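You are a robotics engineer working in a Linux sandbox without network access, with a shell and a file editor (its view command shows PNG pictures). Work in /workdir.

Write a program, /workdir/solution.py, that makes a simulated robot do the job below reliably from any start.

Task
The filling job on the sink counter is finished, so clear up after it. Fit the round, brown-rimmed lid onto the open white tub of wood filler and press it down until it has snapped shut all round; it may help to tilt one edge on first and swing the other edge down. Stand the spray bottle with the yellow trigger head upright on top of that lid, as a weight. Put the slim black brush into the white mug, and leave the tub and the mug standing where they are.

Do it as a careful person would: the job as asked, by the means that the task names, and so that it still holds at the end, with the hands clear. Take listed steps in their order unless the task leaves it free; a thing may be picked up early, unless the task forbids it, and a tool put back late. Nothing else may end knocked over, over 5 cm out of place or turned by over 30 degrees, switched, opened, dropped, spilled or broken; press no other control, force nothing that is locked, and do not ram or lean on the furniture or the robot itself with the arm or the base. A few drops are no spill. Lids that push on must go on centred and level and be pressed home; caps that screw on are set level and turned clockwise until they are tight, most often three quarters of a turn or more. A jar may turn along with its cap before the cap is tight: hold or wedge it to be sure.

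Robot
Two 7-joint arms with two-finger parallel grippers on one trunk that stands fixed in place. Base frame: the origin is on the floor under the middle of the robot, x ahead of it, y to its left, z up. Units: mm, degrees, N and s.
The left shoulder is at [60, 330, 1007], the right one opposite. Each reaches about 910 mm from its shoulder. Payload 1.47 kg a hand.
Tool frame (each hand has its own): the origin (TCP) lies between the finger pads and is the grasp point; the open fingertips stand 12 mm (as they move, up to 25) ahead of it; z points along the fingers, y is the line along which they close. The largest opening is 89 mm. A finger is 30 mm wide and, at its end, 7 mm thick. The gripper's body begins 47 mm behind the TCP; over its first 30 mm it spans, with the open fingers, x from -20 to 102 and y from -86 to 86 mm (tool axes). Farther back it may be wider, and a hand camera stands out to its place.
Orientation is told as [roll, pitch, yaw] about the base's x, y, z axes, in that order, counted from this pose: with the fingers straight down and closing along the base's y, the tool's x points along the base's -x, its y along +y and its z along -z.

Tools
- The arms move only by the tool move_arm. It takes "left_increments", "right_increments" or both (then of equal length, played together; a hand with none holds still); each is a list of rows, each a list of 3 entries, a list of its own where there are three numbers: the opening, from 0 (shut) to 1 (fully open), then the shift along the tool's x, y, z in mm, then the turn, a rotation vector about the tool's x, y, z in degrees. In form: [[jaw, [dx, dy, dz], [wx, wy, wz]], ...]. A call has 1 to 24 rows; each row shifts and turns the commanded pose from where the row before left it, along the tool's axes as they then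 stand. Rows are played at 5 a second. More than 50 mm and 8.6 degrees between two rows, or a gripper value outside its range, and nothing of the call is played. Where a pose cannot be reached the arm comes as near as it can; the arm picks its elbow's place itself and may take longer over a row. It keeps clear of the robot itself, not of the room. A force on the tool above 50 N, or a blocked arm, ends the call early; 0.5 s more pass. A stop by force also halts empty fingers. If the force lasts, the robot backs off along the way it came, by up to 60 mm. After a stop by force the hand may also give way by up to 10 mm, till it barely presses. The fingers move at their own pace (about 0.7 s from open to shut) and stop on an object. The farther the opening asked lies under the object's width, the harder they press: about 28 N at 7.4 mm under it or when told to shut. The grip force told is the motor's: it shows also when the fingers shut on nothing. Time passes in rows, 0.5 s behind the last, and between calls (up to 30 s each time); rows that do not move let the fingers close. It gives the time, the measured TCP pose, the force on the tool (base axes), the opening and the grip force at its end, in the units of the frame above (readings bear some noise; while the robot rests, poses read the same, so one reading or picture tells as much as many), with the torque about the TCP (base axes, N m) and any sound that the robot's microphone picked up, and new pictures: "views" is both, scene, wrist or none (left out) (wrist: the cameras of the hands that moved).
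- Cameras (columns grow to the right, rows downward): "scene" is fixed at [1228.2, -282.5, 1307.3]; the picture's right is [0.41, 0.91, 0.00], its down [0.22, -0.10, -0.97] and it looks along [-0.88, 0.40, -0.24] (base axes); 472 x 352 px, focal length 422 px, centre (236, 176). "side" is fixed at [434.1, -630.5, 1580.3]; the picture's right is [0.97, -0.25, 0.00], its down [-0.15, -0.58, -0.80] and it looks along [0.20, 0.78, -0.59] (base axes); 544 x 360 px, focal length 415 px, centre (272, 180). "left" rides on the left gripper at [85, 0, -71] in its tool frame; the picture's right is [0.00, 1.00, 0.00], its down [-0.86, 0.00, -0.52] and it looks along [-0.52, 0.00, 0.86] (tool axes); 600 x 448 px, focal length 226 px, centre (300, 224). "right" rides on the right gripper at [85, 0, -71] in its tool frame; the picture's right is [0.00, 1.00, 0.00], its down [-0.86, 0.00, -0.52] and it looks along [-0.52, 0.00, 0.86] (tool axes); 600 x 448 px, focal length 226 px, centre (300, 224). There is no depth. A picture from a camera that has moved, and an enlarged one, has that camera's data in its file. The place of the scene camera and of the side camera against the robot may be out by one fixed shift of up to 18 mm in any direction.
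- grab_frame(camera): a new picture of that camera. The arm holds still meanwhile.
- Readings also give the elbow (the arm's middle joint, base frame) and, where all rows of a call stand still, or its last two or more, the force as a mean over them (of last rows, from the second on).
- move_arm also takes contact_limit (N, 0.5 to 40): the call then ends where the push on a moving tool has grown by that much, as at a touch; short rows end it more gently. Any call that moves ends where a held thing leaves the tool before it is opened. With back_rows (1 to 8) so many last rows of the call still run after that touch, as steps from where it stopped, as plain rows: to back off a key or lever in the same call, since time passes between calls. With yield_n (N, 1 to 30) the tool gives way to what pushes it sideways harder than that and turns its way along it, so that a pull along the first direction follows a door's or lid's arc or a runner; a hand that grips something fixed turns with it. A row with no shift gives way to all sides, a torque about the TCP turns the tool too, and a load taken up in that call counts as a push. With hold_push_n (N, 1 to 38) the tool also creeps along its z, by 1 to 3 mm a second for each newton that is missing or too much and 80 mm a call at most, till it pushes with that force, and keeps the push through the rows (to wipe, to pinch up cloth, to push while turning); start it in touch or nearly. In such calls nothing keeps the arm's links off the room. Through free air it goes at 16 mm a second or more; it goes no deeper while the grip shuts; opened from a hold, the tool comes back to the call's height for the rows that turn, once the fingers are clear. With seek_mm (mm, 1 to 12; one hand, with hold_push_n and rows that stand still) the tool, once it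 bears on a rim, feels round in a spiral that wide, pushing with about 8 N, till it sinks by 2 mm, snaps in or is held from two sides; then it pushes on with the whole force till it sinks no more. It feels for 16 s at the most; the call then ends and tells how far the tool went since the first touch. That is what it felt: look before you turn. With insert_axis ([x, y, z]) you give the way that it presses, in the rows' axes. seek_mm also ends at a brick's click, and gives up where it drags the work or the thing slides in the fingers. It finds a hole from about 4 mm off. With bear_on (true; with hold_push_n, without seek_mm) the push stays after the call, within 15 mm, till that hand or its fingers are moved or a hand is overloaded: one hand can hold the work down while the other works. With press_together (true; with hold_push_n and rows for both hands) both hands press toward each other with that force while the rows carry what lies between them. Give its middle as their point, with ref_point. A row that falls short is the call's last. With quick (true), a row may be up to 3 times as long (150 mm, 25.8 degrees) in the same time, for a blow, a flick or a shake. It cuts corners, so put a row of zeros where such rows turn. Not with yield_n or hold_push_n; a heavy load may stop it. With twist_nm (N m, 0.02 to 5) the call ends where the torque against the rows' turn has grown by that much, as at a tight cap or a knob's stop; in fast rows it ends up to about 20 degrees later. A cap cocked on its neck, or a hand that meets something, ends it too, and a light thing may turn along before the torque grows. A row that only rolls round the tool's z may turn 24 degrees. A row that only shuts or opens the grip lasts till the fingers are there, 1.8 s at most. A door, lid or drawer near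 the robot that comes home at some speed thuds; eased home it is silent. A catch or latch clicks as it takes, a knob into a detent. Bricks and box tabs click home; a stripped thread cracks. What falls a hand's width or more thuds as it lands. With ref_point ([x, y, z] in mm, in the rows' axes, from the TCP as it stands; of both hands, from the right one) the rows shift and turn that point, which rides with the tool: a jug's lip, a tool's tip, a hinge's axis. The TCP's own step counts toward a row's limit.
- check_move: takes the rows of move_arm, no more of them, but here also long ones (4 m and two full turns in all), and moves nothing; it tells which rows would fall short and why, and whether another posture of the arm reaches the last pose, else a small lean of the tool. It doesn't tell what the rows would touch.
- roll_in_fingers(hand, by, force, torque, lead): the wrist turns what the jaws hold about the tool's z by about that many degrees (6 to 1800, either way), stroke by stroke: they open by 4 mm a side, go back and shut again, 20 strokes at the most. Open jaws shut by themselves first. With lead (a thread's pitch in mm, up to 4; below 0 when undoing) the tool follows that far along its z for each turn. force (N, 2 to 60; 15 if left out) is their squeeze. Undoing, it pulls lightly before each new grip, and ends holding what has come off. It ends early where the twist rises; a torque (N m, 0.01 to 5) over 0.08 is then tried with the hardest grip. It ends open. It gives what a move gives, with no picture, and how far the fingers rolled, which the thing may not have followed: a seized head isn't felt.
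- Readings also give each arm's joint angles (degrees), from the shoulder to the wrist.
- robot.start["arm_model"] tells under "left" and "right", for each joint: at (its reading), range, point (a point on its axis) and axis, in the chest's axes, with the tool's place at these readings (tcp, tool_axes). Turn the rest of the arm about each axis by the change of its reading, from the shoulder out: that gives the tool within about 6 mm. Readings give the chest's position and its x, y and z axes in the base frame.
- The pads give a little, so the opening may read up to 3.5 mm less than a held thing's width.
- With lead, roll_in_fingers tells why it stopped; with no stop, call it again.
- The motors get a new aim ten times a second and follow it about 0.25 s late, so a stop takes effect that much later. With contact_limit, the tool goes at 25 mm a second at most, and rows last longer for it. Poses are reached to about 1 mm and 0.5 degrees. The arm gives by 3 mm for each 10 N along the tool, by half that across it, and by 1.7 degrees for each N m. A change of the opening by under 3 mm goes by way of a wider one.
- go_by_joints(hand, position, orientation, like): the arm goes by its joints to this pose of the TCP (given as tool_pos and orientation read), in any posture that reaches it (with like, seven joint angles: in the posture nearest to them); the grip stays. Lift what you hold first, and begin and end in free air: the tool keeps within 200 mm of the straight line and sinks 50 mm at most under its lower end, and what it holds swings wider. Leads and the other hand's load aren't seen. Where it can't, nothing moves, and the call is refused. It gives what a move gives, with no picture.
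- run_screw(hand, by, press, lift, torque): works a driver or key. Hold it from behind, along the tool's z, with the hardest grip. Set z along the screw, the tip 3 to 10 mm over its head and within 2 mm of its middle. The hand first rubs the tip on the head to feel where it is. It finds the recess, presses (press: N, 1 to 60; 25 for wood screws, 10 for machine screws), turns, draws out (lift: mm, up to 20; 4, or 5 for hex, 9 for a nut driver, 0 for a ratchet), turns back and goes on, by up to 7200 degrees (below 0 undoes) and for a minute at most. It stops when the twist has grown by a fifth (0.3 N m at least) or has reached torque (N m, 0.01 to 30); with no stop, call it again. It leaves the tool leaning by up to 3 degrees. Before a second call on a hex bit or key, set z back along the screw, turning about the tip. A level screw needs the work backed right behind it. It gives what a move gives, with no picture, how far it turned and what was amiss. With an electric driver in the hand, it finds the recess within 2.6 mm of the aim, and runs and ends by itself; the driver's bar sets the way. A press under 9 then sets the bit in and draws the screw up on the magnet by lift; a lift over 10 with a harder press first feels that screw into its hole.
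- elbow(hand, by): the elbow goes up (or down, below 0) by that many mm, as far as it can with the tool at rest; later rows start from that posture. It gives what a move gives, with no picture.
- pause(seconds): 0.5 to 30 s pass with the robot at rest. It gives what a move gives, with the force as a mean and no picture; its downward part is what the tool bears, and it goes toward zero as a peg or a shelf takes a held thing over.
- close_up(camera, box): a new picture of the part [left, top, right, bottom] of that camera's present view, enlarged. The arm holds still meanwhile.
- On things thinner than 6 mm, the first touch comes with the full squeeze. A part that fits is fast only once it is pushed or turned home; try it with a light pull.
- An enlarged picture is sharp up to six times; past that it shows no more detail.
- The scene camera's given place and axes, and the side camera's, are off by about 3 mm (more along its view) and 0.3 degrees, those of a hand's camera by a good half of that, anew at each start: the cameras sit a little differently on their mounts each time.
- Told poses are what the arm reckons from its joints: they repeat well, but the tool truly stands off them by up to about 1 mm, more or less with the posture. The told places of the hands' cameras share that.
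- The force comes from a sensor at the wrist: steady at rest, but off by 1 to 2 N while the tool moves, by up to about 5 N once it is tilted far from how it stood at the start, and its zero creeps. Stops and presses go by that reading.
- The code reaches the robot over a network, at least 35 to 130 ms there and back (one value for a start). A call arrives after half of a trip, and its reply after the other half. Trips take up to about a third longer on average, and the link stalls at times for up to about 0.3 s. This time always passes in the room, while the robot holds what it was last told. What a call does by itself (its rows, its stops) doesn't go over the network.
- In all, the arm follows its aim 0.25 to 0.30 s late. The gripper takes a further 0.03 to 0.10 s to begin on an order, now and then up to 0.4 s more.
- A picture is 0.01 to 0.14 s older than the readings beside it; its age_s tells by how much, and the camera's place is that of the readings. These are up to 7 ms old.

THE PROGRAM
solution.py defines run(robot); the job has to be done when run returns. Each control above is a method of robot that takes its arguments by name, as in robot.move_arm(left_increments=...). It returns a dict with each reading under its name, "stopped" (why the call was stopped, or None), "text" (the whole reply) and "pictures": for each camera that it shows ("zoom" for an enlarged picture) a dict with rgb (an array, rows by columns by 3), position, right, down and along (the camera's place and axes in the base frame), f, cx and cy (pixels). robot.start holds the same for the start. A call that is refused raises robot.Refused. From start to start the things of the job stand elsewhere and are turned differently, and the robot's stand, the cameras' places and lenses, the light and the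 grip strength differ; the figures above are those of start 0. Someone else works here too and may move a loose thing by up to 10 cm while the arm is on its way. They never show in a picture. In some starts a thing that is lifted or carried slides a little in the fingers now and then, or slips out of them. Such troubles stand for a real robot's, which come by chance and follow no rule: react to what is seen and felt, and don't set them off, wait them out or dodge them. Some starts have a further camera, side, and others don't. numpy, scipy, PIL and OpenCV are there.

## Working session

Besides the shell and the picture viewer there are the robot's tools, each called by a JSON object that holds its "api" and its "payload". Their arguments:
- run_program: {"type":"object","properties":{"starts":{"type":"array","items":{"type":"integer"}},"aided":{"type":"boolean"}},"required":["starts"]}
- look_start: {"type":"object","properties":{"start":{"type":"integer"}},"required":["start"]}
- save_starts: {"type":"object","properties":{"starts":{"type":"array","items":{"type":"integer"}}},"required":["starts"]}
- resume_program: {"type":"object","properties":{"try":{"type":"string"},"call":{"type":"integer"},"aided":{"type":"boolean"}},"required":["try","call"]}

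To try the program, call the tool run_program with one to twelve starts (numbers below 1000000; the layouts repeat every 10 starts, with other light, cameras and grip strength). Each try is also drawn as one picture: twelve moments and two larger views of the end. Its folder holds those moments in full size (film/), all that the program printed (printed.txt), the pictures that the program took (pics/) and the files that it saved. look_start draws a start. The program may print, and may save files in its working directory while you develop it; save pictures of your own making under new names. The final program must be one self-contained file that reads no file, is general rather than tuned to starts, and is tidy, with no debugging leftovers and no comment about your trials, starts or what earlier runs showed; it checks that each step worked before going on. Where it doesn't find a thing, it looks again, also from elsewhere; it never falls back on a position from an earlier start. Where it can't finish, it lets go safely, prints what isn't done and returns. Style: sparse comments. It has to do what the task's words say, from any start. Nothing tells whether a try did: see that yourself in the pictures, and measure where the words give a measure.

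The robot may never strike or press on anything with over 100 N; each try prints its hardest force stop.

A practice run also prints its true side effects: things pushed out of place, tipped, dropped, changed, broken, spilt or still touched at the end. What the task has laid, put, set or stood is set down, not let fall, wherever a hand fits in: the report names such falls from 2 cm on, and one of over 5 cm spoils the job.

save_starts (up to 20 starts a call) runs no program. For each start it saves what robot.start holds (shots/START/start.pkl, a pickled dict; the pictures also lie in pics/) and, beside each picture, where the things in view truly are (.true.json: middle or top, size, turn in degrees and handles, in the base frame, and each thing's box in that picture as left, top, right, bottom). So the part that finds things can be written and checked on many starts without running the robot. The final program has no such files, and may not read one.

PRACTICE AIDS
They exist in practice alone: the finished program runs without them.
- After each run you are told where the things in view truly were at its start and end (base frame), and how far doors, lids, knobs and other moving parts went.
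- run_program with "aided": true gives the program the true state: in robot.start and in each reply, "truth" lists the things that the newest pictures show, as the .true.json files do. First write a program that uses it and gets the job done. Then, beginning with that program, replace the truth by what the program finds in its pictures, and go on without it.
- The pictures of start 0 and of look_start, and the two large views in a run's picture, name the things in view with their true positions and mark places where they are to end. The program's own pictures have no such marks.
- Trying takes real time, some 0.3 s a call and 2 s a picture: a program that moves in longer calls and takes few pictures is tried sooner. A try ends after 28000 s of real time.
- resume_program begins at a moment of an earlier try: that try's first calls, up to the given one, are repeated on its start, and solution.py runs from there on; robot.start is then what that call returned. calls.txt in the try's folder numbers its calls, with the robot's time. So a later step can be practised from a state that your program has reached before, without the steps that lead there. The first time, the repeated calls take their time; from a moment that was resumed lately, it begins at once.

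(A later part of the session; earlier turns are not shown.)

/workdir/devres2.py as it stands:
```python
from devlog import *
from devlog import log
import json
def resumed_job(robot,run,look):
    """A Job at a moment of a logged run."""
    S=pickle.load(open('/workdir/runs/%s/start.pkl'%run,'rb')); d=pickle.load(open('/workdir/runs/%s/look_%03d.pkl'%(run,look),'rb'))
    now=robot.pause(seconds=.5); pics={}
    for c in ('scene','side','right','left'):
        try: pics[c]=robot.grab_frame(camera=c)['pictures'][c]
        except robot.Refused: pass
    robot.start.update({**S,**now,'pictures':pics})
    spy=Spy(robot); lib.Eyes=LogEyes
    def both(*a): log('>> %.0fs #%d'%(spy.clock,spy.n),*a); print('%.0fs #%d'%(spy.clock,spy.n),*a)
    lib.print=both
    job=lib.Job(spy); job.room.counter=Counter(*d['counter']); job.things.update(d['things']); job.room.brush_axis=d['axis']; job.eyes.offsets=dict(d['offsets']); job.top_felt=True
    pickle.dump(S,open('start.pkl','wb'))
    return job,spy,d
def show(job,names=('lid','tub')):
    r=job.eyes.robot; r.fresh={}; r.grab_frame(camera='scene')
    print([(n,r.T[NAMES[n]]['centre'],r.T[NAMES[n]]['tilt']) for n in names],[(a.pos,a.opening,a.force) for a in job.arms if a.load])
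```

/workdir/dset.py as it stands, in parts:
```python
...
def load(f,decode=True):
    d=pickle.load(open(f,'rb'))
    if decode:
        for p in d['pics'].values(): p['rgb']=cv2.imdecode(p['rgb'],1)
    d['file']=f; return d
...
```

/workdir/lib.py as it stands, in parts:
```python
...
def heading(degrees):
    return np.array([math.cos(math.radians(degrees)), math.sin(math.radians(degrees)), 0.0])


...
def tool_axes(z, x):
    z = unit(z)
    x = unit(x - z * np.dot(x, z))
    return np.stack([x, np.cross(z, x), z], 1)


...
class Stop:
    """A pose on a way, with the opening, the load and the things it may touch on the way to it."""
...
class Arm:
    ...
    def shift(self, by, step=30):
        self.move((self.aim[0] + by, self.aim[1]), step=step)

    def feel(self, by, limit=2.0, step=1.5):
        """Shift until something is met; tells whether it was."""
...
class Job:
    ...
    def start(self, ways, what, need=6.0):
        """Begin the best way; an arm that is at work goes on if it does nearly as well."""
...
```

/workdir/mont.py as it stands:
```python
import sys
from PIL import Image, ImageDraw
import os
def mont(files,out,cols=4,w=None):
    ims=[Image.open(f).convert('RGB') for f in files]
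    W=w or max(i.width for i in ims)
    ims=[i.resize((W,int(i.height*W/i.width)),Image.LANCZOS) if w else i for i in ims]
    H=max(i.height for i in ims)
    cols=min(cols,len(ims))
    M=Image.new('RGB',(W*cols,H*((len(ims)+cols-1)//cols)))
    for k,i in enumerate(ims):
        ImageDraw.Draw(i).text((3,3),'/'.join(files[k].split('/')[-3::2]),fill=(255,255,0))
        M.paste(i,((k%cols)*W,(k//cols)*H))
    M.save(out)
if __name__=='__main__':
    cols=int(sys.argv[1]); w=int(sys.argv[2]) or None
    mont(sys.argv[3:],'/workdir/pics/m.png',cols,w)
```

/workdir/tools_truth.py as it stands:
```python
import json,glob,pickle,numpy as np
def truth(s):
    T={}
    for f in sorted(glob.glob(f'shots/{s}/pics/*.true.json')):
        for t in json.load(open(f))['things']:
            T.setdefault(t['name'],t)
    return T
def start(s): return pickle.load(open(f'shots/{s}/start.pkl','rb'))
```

```bash
cd /workdir && ls runs/041_start101/pics; P=runs/040_start101/pics; python mont.py 3 530 runs/041_start101/pics/*.png $P/{285,286,288}_zoom.png
```

```text
308_scene.json
308_scene.png
309_side.json
309_side.png
310_right.json
310_right.png
```

View /workdir/pics/m.png

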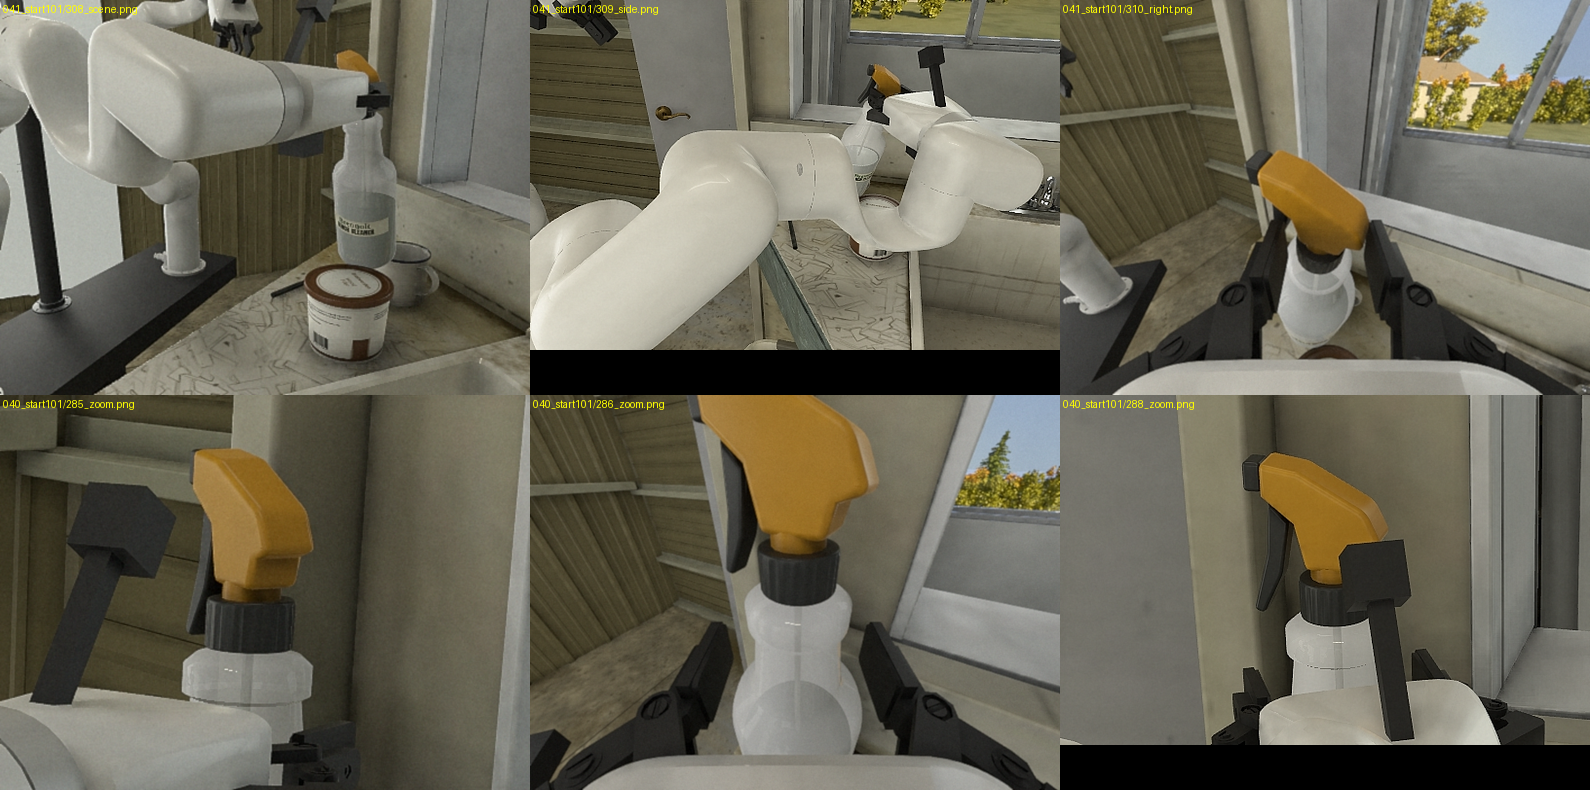

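```bash
cd /workdir && for r in runs/035_start4 runs/036_start44 runs/036_start43 runs/036_start45 runs/035_start27 runs/036_start48; do echo $r; grep -E "rim|pressed|heard|swing|down" $r/log.txt | cut -c1-120 | tr '\n' ';' | sed 's/>> [0-9]*s #//g; s/True/T/g; s/  */ /g'; echo; done; python - <<'E'
from dset import *
for r in sorted(glob.glob('/workdir/runs/03[56]*')):
    out=[]
    for f in sorted(glob.glob(r+'/look_*.pkl')):
        t=load(f,False)['truth']
        if 'lid' in t and t['lid']['centre'][2]>1020 and t['lid']['centre'][2]<1040:
            k=(t['lid']['centre'][2],tuple(t['lid']['foot_top_z']),t['lid']['tilt'])
            if k not in out: out.append(k)
    print(r[-10:],out)
E
```

```text
runs/035_start4
 heard 141 snap;147 rim [94.1 94.1 94.1 94.1];168 pressed [93.4 93.6 93.3 93.5 93.6] [1, 0];208 swing [4.5 3.5 0. ] T 50.7;210 swing [-7.9 -4.1 0. ] T 50.7;212 swing [-6.9 -1.1 0. ] T 50.7;214 swing [-6.5 -3.2 0. ] T 49.6;216 swing [-6.6 -1. 0. ] T 49.6;218 swing [-4.7 -2.1 0. ] T 49.6;225 down [-1. -0.3 5.1];
runs/036_start44
 heard 142 snap;151 rim [93.7 94. 93.8 93.7];172 pressed [93.4 93.3 93.2 93.3 93.5] [1, 0];212 swing [-1.9 -1.8 0. ] T 50.8;214 swing [-3.7 -1.8 0. ] T 50.8;216 swing [3. 1.1 0. ] T 50.8;218 swing [0.5 0.3 0. ] T 50.8;220 swing [ 2.7 -0.3 0. ] T 50.8;222 swing [4.6 2.5 0. ] T 50.8;230 down [-0.4 -0.2 2.3];
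runs/036_start43
127 rim [94.2 94.3 94.3 94.3]; heard 130 snap;158 pressed [92.5 92.8 92.6 92.7 92.6] [1, 0];199 swing [0.2 1.2 0. ] T 49.6;201 swing [0.2 1.3 0. ] T 49.6;203 swing [2.4 1.3 0. ] T 49.6;205 swing [0.3 1.6 0. ] T 49.6;207 swing [4. 2. 0.] T 49.6;209 swing [4.3 2.2 0. ] T 49.6;211 swing [4. 1.7 0. ] T 49.6;219 down [ 0.2 -0.5 1.4];
runs/036_start45
140 rim [91.9 91.7 92. 92.3]; heard 143 snap;171 pressed [90.3 90.5 90.4 90.3 90.5] [1, 0];212 swing [-3.5 -1.1 0. ] T 50.4;214 swing [9.8 2.6 0. ] T 50.4;216 swing [9.3 1.5 0. ] T 50.4;218 swing [-2.6 -0.2 0. ] T 50.4;220 swing [ 0.4 -0.9 0. ] T 50.4;222 swing [3.9 0.8 0. ] T 50.4;230 down [0.3 0.1 1.1];
runs/035_start27
136 rim [91.2 91.2 91.7 91.9]; heard 139 snap;167 pressed [89.2 89.1 89.1 89.3 89. ] [1, 0];206 swing [ 0.1 -0.9 0. ] T 45.6;208 swing [-1.5 0.7 0. ] T 44.1;266 swing [-1.6 -1.4 0. ] T 49.8;268 swing [-1.5 -1.5 0. ] T 49.8;270 swing [-1.4 0.5 0. ] T 49.8;272 swing [-3.4 -0.9 0. ] T 49.8;274 swing [ 0.3 -0.7 0. ] T 49.8;276 swing [ 1.9 -2.1 0. ] T 49.8;284 down [-0.4 -0. 2.6];
runs/036_start48
147 rim [92.8 92.9 92.3 92. ]; heard 149 snap;173 pressed [91.1 91.2 91.1 91.2 91.3] [1, 0];214 swing [-0.2 -1.5 0. ] T 50.0;216 swing [-1.5 1. 0. ] T 50.0;218 swing [-0.8 -2.2 0. ] T 50.0;220 swing [-2.2 -7.1 0. ] T 47.5;222 swing [-1.6 -5.1 0. ] T 47.5;224 swing [-0.8 -1.4 0. ] T 47.5;232 down [ 0. -0.3 4.8];
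35_start10 [(1037.0, (1027.0, 1048.0), 4), (1037.0, (1026.0, 1047.0), 4), (1034.0, (1030.0, 1039.0), 0), (1033.0, (1028.0, 1038.0), 0)]
035_start2 [(1034.0, (1030.0, 1039.0), 0), (1033.0, (1028.0, 1038.0), 0)]
35_start21 [(1034.0, (1030.0, 1039.0), 0), (1033.0, (1028.0, 1038.0), 0)]
35_start27 [(1034.0, (1030.0, 1039.0), 0), (1033.0, (1028.0, 1038.0), 0)]
35_start36 [(1037.0, (1027.0, 1046.0), 3), (1033.0, (1028.0, 1038.0), 0)]
035_start4 [(1034.0, (1030.0, 1039.0), 0)]
036_start2 []
36_start41 [(1034.0, (1030.0, 1039.0), 0), (1033.0, (1028.0, 1038.0), 0)]
36_start43 [(1037.0, (1029.0, 1045.0), 3), (1033.0, (1028.0, 1038.0), 0)]
36_start44 [(1034.0, (1030.0, 1039.0), 0)]
36_start45 [(1034.0, (1030.0, 1039.0), 0), (1033.0, (1028.0, 1038.0), 0)]
36_start48 [(1034.0, (1030.0, 1039.0), 0), (1033.0, (1028.0, 1038.0), 0)]
```

```bash
cd /workdir && grep -n -B8 -A3 "heard" runs/036_start44/log.txt | cut -c1-200; sed -n 126,172p runs/036_start44/calls.txt | awk '{printf "%s:%s:%s ", $1,$2,substr($4,1,2)}'; python - <<'E'
import json
for s in (3,4,14,5):
    T={}
    for c in ('scene','side','right','left'):
        try: T.update({t['name']:t for t in json.load(open('/workdir/shots/%d/pics/000_%s.true.json'%(s,c)))['things']})
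        except Exception as e: pass
    for n in ('lid','wood filler tub'): print(s,{k:v for k,v in T[n].items() if k!='box'})
E
```

```text
21-  93s #83 L14 lid 16 [ 340.7 -395.8  944.7] moved 0 merit 1.96 sc82/87 ri65/73 le78/83 si63/65 err [-0.3  1.2 -0.6] 0.1s
22-  96s #90 L15 lid 16 [ 338.  -389.5  944.7] moved 2 merit 2.44 sc95/100 ri74/79 le99/100 si84/85 err [ 0.   1.5 -0.6] 0.1s
23-  108s #101 L16 lid 16 [ 337.1 -389.1  944.7] moved 1 merit 2.49 sc97/100 ri79/100 le91/93 si98/100 err [-0.9  1.9 -0.6] 0.1s
24-  110s #106 L17 lid 16 [ 336.9 -389.   944.7] moved 1 merit 2.28 sc94/97 ri71/100 le75/77 si98/100 err [-1.1  2.  -0.6] 0.1s
25-  119s #114 L18 held_lid True [  -1.4   -0.7   71.7    2.6  418.5 -567.2] sc86/100,85/100 ri58/66,65/66 le0/0,40/46 si96/100,84/100 rel err [ 0.1  0.7 -0.3] true rel [ -1.   0. 207.] tilt 3
26-  121s #118 L19 held_lid True [  -1.5   -0.5   72.2    2.7  418.4 -567.9] sc87/100,87/100 ri56/66,91/98 si84/100,65/100 rel err [-0.3  0.5 -0.4] true rel [  0.   0. 142.] tilt 3
27-  131s #126 L20 held_lid True [  -1.5   -0.8   72.4    2.7  418.2 -566.2] sc78/100,62/100 ri52/66,73/84 le0/0,0/0 si94/100,37/100 rel err [ 0.5  0.6 -0.5] true rel [ 0. -2. 99.] tilt 10
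28-  145s #139 L21 lid 16 [ 419.2 -564.9 1027.2] moved 2 merit 1.62 sc61/74 ri55/87 le91/100 si54/76 err [-0.8  2.1 -2.1] 0.1s
29:    heard 142  snap
30->> 165s #151 rim [93.7 94.  93.8 93.7]
31->> 196s #172 pressed [93.4 93.3 93.2 93.3 93.5] [1, 0]
32-  197s #177 L22 lid 16 [ 419.1 -564.3 1027.2] moved 1 merit 1.86 sc63/74 ri74/100 le90/100 si66/89 err [-0.9  2.7 -2.1] 0.1s
126:131.4:cl 127:132.6:mo 128:133.6:mo 129:136.1:mo 130:137.1:mo 131:138.4:mo 132:140.1:go 133:141.7:go 134:143.4:go 135:145.0:go 136:145.1:cl 137:145.1:cl 138:145.2:cl 139:145.3:cl 140:146.8:mo 141:149.9:mo 142:150.8:mo 143:152.4:mo 144:155.5:mo 145:156.3:mo 146:157.9:mo 147:159.6:mo 148:160.4:mo 149:162.0:mo 150:163.8:mo 151:164.6:mo 152:166.1:mo 153:167.9:mo 154:169.1:mo 155:170.5:mo 156:171.7:mo 157:173.5:mo 158:174.7:mo 159:176.1:mo 160:177.7:mo 161:179.5:mo 162:180.8:mo 163:182.2:mo 164:183.8:mo 165:185.6:mo 166:186.8:mo 167:188.2:mo 168:189.8:mo 169:191.6:mo 170:192.8:mo 171:194.4:mo 172:195.5:mo 3 {'name': 'lid', 'centre': [490.0, -245.0, 950.0], 'size': [118.0, 118.0, 10.0], 'yaw': -45.0, 'tilt': 0, 'foot_top_z': [945.0, 954.0]}
3 {'name': 'wood filler tub', 'centre': [624.0, -172.0, 990.0], 'size': [110.0, 110.0, 89.0], 'yaw': 120.0, 'tilt': 0, 'foot_top_z': [945.0, 1034.0]}
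4 {'name': 'lid', 'centre': [260.0, -559.0, 950.0], 'size': [118.0, 118.0, 10.0], 'yaw': -90.0, 'tilt': 0, 'foot_top_z': [945.0, 954.0]}
4 {'name': 'wood filler tub', 'centre': [420.0, -569.0, 990.0], 'size': [110.0, 110.0, 89.0], 'yaw': -90.0, 'tilt': 0, 'foot_top_z': [945.0, 1034.0]}
14 {'name': 'lid', 'centre': [260.0, -559.0, 950.0], 'size': [118.0, 118.0, 10.0], 'yaw': -90.0, 'tilt': 0, 'foot_top_z': [945.0, 954.0]}
14 {'name': 'wood filler tub', 'centre': [420.0, -569.0, 990.0], 'size': [110.0, 110.0, 89.0], 'yaw': -90.0, 'tilt': 0, 'foot_top_z': [945.0, 1034.0]}
5 {'name': 'lid', 'centre': [542.0, -244.0, 950.0], 'size': [118.0, 118.0, 10.0], 'yaw': -45.0, 'tilt': 0, 'foot_top_z': [945.0, 954.0]}
5 {'name': 'wood filler tub', 'centre': [662.0, -138.0, 990.0], 'size': [110.0, 110.0, 89.0], 'yaw': -45.0, 'tilt': 0, 'foot_top_z': [945.0, 1034.0]}
```

```bash
cd /workdir && cat > solution.py <<'E'
import sys
sys.path.insert(0,'/workdir')
from devres2 import *
def run(robot):
    job,spy,d=resumed_job(robot,'036_start44',21)
    show(job); job.things['tub']=at(spy.T[NAMES['tub']]['centre'],945); tub=job.things['tub']; job.things['lid']=tub+UP*84
    for a in job.arms:
        if a.pos[2]<1120: a.shift(UP*50)
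    ways=[]
    for arm in job.arms:
        for b in range(-120,30,10):
            for side in (1,-1):
                ahead=heading(b); rot=tool_axes(ahead,np.cross(UP,ahead)*side); p=tub+UP*74-ahead*(54+24.8)
                ways.append(Way(arm,[Stop(p-ahead*25,rot,0),Stop(p,rot,0,['tub','lid']),Stop(p+UP*25,rot,0,['tub','lid'])]))
    w=job.start(ways,'test',2); arm=w.arm; ahead=w.stops[0].pose[1][:,2]
    print(arm.feel(ahead*30,1.0)); show(job)
    for i in range(4):
        arm.shift(UP*5+ahead*0.5,step=2); print(arm.force); show(job)
E
```

```text
(no output)
```

{"api": "resume_program", "payload": {"try": "036_start44", "call": 139, "aided": true}}

```text
start 44: the program ran to its end; ended at 164 s after 21 calls; force stops 0; side effects: filler tub is still touched; filler tub/cap is still touched; picture: runs/042_start44/film.png
truly, at the start (base frame, mm): wood filler tub middle [420.0, -569.0, 990.0], turned -90.0 degrees; spray bottle of green cleaner middle [615.0, -320.0, 1064.0], turned -90.0 degrees; lid middle [260.0, -559.0, 950.0], turned -90.0 degrees; black detail brush middle [438.0, -374.0, 949.0], turned 101.0 degrees; enamel mug middle [560.0, -524.0, 985.0], turned -90.0 degrees; spray trigger middle [615.0, -291.0, 1196.0], turned to -0.0 degrees (shut 0.0, open 18.0); spray head middle [615.0, -313.0, 1100.0], turned -90.0 degrees
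truly, at the end (base frame, mm): wood filler tub middle [421.0, -570.0, 990.0], turned -90.0 degrees; spray bottle of green cleaner middle [615.0, -320.0, 1064.0], turned -90.0 degrees; lid middle [421.0, -571.0, 1041.0], turned -115.0 degrees; black detail brush middle [438.0, -374.0, 949.0], turned 101.0 degrees; enamel mug middle [560.0, -524.0, 985.0], turned -90.0 degrees; spray head middle [615.0, -313.0, 1100.0], turned -90.0 degrees; spray trigger middle [615.0, -291.0, 1196.0], turned to -0.0 degrees (shut 0.0, open 18.0); swing spout middle [520.0, -878.0, 1069.0], turned to 0.0 degrees (shut -35.0, open 70.0); hot tap middle [599.0, -851.0, 999.0], turned to 0.0 degrees (shut 0.0, open 85.0)
truly, parts that move: spray trigger turns from 0 (shut) to 18 (open) degrees: -0 at the start, -0 to -0 on the way, -0 at the end; swing spout turns from -35 (shut) to 70 (open) degrees: 0 at the start, 0 to 0 on the way, 0 at the end; hot tap turns from 0 (shut) to 85 (open) degrees: 0 at the start, 0 to 0 on the way, 0 at the end; cold tap turns from 0 (shut) to 85 (open) degrees: 0 at the start, 0 to 0 on the way, 0 at the end
[('lid', [420.0, -567.0, 1034.0], 0), ('tub', [420.0, -567.0, 990.0], 0)] []
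True
[('lid', [420.0, -567.0, 1034.0], 0), ('tub', [420.0, -568.0, 990.0], 0)] []
[-2.9  2.6 -3.2]
[('lid', [420.0, -568.0, 1035.0], 0), ('tub', [420.0, -568.0, 990.0], 0)] []
[-2.5  1.  -1.5]
[('lid', [420.0, -569.0, 1037.0], 4), ('tub', [420.0, -569.0, 990.0], 0)] []
[-2.4  0.9 -1.5]
[('lid', [421.0, -570.0, 1039.0], 7), ('tub', [421.0, -570.0, 990.0], 0)] []
[-2.8  1.2 -1.1]
[('lid', [421.0, -571.0, 1041.0], 9), ('tub', [421.0, -570.0, 990.0], 0)] []
```

{"api": "resume_program", "payload": {"try": "036_start44", "call": 173, "aided": true}}

```text
start 44: the program ran to its end; ended at 214 s after 20 calls; force stops 0; side effects: filler tub/cap is still touched; picture: runs/043_start44/film.png
truly, at the start (base frame, mm): wood filler tub middle [420.0, -569.0, 990.0], turned -90.0 degrees; spray bottle of green cleaner middle [615.0, -320.0, 1064.0], turned -90.0 degrees; lid middle [260.0, -559.0, 950.0], turned -90.0 degrees; black detail brush middle [438.0, -374.0, 949.0], turned 101.0 degrees; enamel mug middle [560.0, -524.0, 985.0], turned -90.0 degrees; spray trigger middle [615.0, -291.0, 1196.0], turned to -0.0 degrees (shut 0.0, open 18.0); spray head middle [615.0, -313.0, 1100.0], turned -90.0 degrees
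truly, at the end (base frame, mm): wood filler tub middle [421.0, -570.0, 990.0], turned -90.0 degrees; spray bottle of green cleaner middle [615.0, -320.0, 1064.0], turned -90.0 degrees; lid middle [421.0, -571.0, 1041.0], turned -115.0 degrees; black detail brush middle [438.0, -374.0, 949.0], turned 101.0 degrees; enamel mug middle [560.0, -524.0, 985.0], turned -90.0 degrees; spray head middle [615.0, -313.0, 1100.0], turned -90.0 degrees; spray trigger middle [615.0, -291.0, 1196.0], turned to -0.0 degrees (shut 0.0, open 18.0); swing spout middle [520.0, -878.0, 1069.0], turned to 0.0 degrees (shut -35.0, open 70.0); hot tap middle [599.0, -851.0, 999.0], turned to 0.0 degrees (shut 0.0, open 85.0)
truly, parts that move: spray trigger turns from 0 (shut) to 18 (open) degrees: -0 at the start, -0 to -0 on the way, -0 at the end; swing spout turns from -35 (shut) to 70 (open) degrees: 0 at the start, 0 to 0 on the way, 0 at the end; hot tap turns from 0 (shut) to 85 (open) degrees: 0 at the start, 0 to 0 on the way, 0 at the end; cold tap turns from 0 (shut) to 85 (open) degrees: 0 at the start, 0 to 0 on the way, 0 at the end
[('lid', [420.0, -567.0, 1034.0], 0), ('tub', [420.0, -567.0, 990.0], 0)] []
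True
[('lid', [420.0, -568.0, 1034.0], 0), ('tub', [420.0, -568.0, 990.0], 0)] []
[-2.   1.6 -4.2]
[('lid', [420.0, -568.0, 1034.0], 0), ('tub', [420.0, -568.0, 990.0], 0)] []
[-2.9  1.3 -1.5]
[('lid', [421.0, -569.0, 1037.0], 4), ('tub', [420.0, -569.0, 990.0], 0)] []
[-2.6  0.9 -1.7]
[('lid', [421.0, -570.0, 1039.0], 7), ('tub', [421.0, -569.0, 990.0], 0)] []
[-3.   1.  -1.6]
[('lid', [421.0, -571.0, 1041.0], 9), ('tub', [421.0, -570.0, 990.0], 0)] []
```

```bash
cd /workdir; cat runs/042_start44/log.txt runs/043_start44/log.txt; grep -B3 -A2 pressed runs/036_start45/log.txt | cut -c1-150; sed -i "s/resumed_job(robot,'036_start44',21)/resumed_job(robot,'036_start45',20)/; s/range(-120,30,10)/range(-80,80,10)/" solution.py; ls runs/036_start45/look_02*
```

```text
    heard 10  pop
  140s #128 L19 lid 16 [ 659.2 -136.9 1027.7] moved 1 merit 1.51 sc73/74 ri40/94 le81/100 si57/71 err [-0.8  1.1 -1.6] 0.1s
>> 163s #140 rim [91.9 91.7 92.  92.3]
    heard 143  snap
>> 205s #171 pressed [90.3 90.5 90.4 90.3 90.5] [1, 0]
  213s #177 L20 lid 16 [ 659.3 -137.5 1027.7] moved 1 merit 2.14 sc73/74 ri83/100 le93/100 si69/80 err [-1.7 -0.5 -0.6] 0.1s
  213s #181 L21 bottle 16 [621.5 169.9 945.2] moved 7 merit 1.04 sc36/100 ri65/100 le50/100 si71/100 err [-2.5 -5.1  0.2] 0.1s
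runs/036_start45/look_020.pkl
runs/036_start45/look_021.pkl
runs/036_start45/look_022.pkl
runs/036_start45/look_023.pkl
runs/036_start45/look_024.pkl
runs/036_start45/look_025.pkl
runs/036_start45/look_026.pkl
runs/036_start45/look_027.pkl
runs/036_start45/look_028.pkl
runs/036_start45/look_029.pkl
```

{"api": "resume_program", "payload": {"try": "036_start45", "call": 172, "aided": true}}

```text
start 45: the program ran to its end; ended at 228 s after 21 calls; force stops 0; side effects: filler tub/cap is still touched; picture: runs/044_start45/film.png
truly, at the start (base frame, mm): wood filler tub middle [662.0, -138.0, 990.0], turned -45.0 degrees; spray bottle of green cleaner middle [624.0, 175.0, 1064.0], turned -45.0 degrees; lid middle [542.0, -244.0, 950.0], turned -45.0 degrees; black detail brush middle [548.0, 50.0, 949.0], turned -175.0 degrees; enamel mug middle [768.0, -23.0, 985.0], turned 89.0 degrees; spray trigger middle [604.0, 195.0, 1196.0], turned to -0.0 degrees (shut 0.0, open 18.0); spray head middle [619.0, 180.0, 1100.0], turned -45.0 degrees
truly, at the end (base frame, mm): wood filler tub middle [661.0, -138.0, 990.0], turned -45.0 degrees; spray bottle of green cleaner middle [624.0, 175.0, 1064.0], turned -45.0 degrees; lid middle [664.0, -138.0, 1040.0], turned -45.0 degrees; black detail brush middle [548.0, 50.0, 949.0], turned -175.0 degrees; enamel mug middle [768.0, -23.0, 985.0], turned 89.0 degrees; spray trigger middle [604.0, 195.0, 1196.0], turned to -0.0 degrees (shut 0.0, open 18.0); spray head middle [619.0, 180.0, 1100.0], turned -45.0 degrees; swing spout middle [954.0, -288.0, 1069.0], turned to 0.0 degrees (shut -35.0, open 70.0); hot tap middle [990.0, -213.0, 999.0], turned to 0.0 degrees (shut 0.0, open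 85.0)
truly, parts that move: spray trigger turns from 0 (shut) to 18 (open) degrees: -0 at the start, -0 to -0 on the way, -0 at the end; swing spout turns from -35 (shut) to 70 (open) degrees: 0 at the start, 0 to 0 on the way, 0 at the end; hot tap turns from 0 (shut) to 85 (open) degrees: 0 at the start, 0 to 0 on the way, 0 at the end; cold tap turns from 0 (shut) to 85 (open) degrees: 0 at the start, 0 to 0 on the way, 0 at the end
[('lid', [661.0, -137.0, 1033.0], 0), ('tub', [661.0, -137.0, 990.0], 0)] []
True
[('lid', [661.0, -137.0, 1033.0], 0), ('tub', [661.0, -137.0, 990.0], 0)] []
[-1.8  0.1 -4.2]
[('lid', [661.0, -137.0, 1033.0], 0), ('tub', [661.0, -137.0, 990.0], 0)] []
[-1.4 -0.7 -1.2]
[('lid', [661.0, -138.0, 1037.0], 4), ('tub', [661.0, -138.0, 990.0], 0)] []
[-1.4 -1.  -1.3]
[('lid', [662.0, -138.0, 1039.0], 6), ('tub', [661.0, -138.0, 990.0], 0)] []
[-1.7 -1.  -1.5]
[('lid', [664.0, -138.0, 1040.0], 9), ('tub', [661.0, -138.0, 990.0], 0)] []
```

```bash
cd /workdir && cp fallback_040.py solution.py; cat runs/044_start45/log.txt; cat > calls.py <<'E'
import sys,re,glob,os
r=glob.glob('/workdir/runs/'+sys.argv[1])[0]; a,b=int(sys.argv[2]),int(sys.argv[3]); out=[]; last=None
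for l in open(r+'/calls.txt'):
    p=l.split()
    if not p[0].isdigit() or not a<=int(p[0])<=b: continue
    if p[3]=='close_up' and last=='close_up': continue
    last=p[3]; out.append('%s:%.0f%s'%(p[0],float(p[1]),p[3][0]))
print(' '.join(out))
E
python calls.py 040_start105 170 481; ls runs/040_start105/pics | grep png | sed 's/_zoom.png//' | tr '\n' ' ' | tail -c 900
```

```text
    heard 11  pop
170:203m 171:205m 172:206m 173:207m 174:208m 175:210m 176:211m 177:212g 178:214g 179:216g 180:217g 181:219g 182:220g 183:221c 191:227m 192:228g 193:229g 194:231g 195:235g 196:241g 197:241c 201:242m 202:244m 203:244c 207:246m 208:246c 212:248m 213:248c 217:250p 218:251m 219:253m 220:254m 221:256p 222:257m 223:258p 224:260m 225:261p 226:262m 227:263p 228:266m 229:267p 230:268m 231:269p 232:269c 235:272m 236:273c 239:274m 240:275m 241:277m 242:278p 243:281m 244:282g 245:284g 246:285g 247:287g 248:287c 272:298m 273:301g 274:304g 275:304c 279:305m 280:307m 281:307c 293:312m 294:314g 295:315g 296:317g 297:317c 305:326g 306:329g 307:329c 311:330m 312:332m 313:332c 317:335m 318:335c 322:337m 323:337c 327:339p 328:340m 329:342m 330:343m 331:345p 332:346p 333:346m 334:348m 335:349m 336:350m 337:352m 338:353m 339:354m 340:356m 341:357p 342:359m 343:361g 344:363g 345:364g 346:365c 362:371m 363:372g 364:373g 365:375g 366:376g 367:378g 368:378c 372:380m 373:380c 385:387m 386:389g 387:390g 388:392g 389:393g 390:394c 398:400g 399:401g 400:402g 401:403c 405:405m 406:405c 410:407m 411:409m 412:410m 413:410c 417:412p 418:413m 419:414m 420:421m 421:421c 428:424m 429:426g 430:428g 431:430g 432:431g 433:431c 441:433m 442:438m 443:440m 444:440c 448:441m 449:442m 450:444m 451:447g 452:448g 453:450g 454:451g 455:453g 456:454g 457:456g 458:456c
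074 075 076 077 080 081 082 083 088 089 090 091 101 102 103 104 107 108 109 110 116 117 118 119 121 122 123 124 130 131 132 133 146 147 148 149 206 207 208 209 210 211 212 213 222 223 224 225 228 229 230 231 233 234 235 236 238 239 240 241 259 260 261 263 264 265 276 277 278 279 280 281 282 283 284 285 286 287 288 289 290 291 292 293 294 295 296 297 298 299 304 305 306 307 310 311 312 313 314 315 316 317 318 319 320 321 327 328 329 330 331 332 333 334 337 338 339 340 343 344 345 346 349 350 351 352 354 355 356 357 378 379 380 381 382 383 384 385 386 387 388 389 390 391 392 393 401 402 403 404 406 407 408 409 410 411 412 413 414 415 416 417 424 425 426 427 428 429 430 431 435 436 437 438 440 441 442 443 447 448 449 450 456 457 458 459 460 461 462 468 469 470 471 472 473 474 475 479 480 481 482 494 495 496 497 498 499 500 501 502 503 504 505 506 507 508 509 510 511 512 513 514 515 516 517 
```

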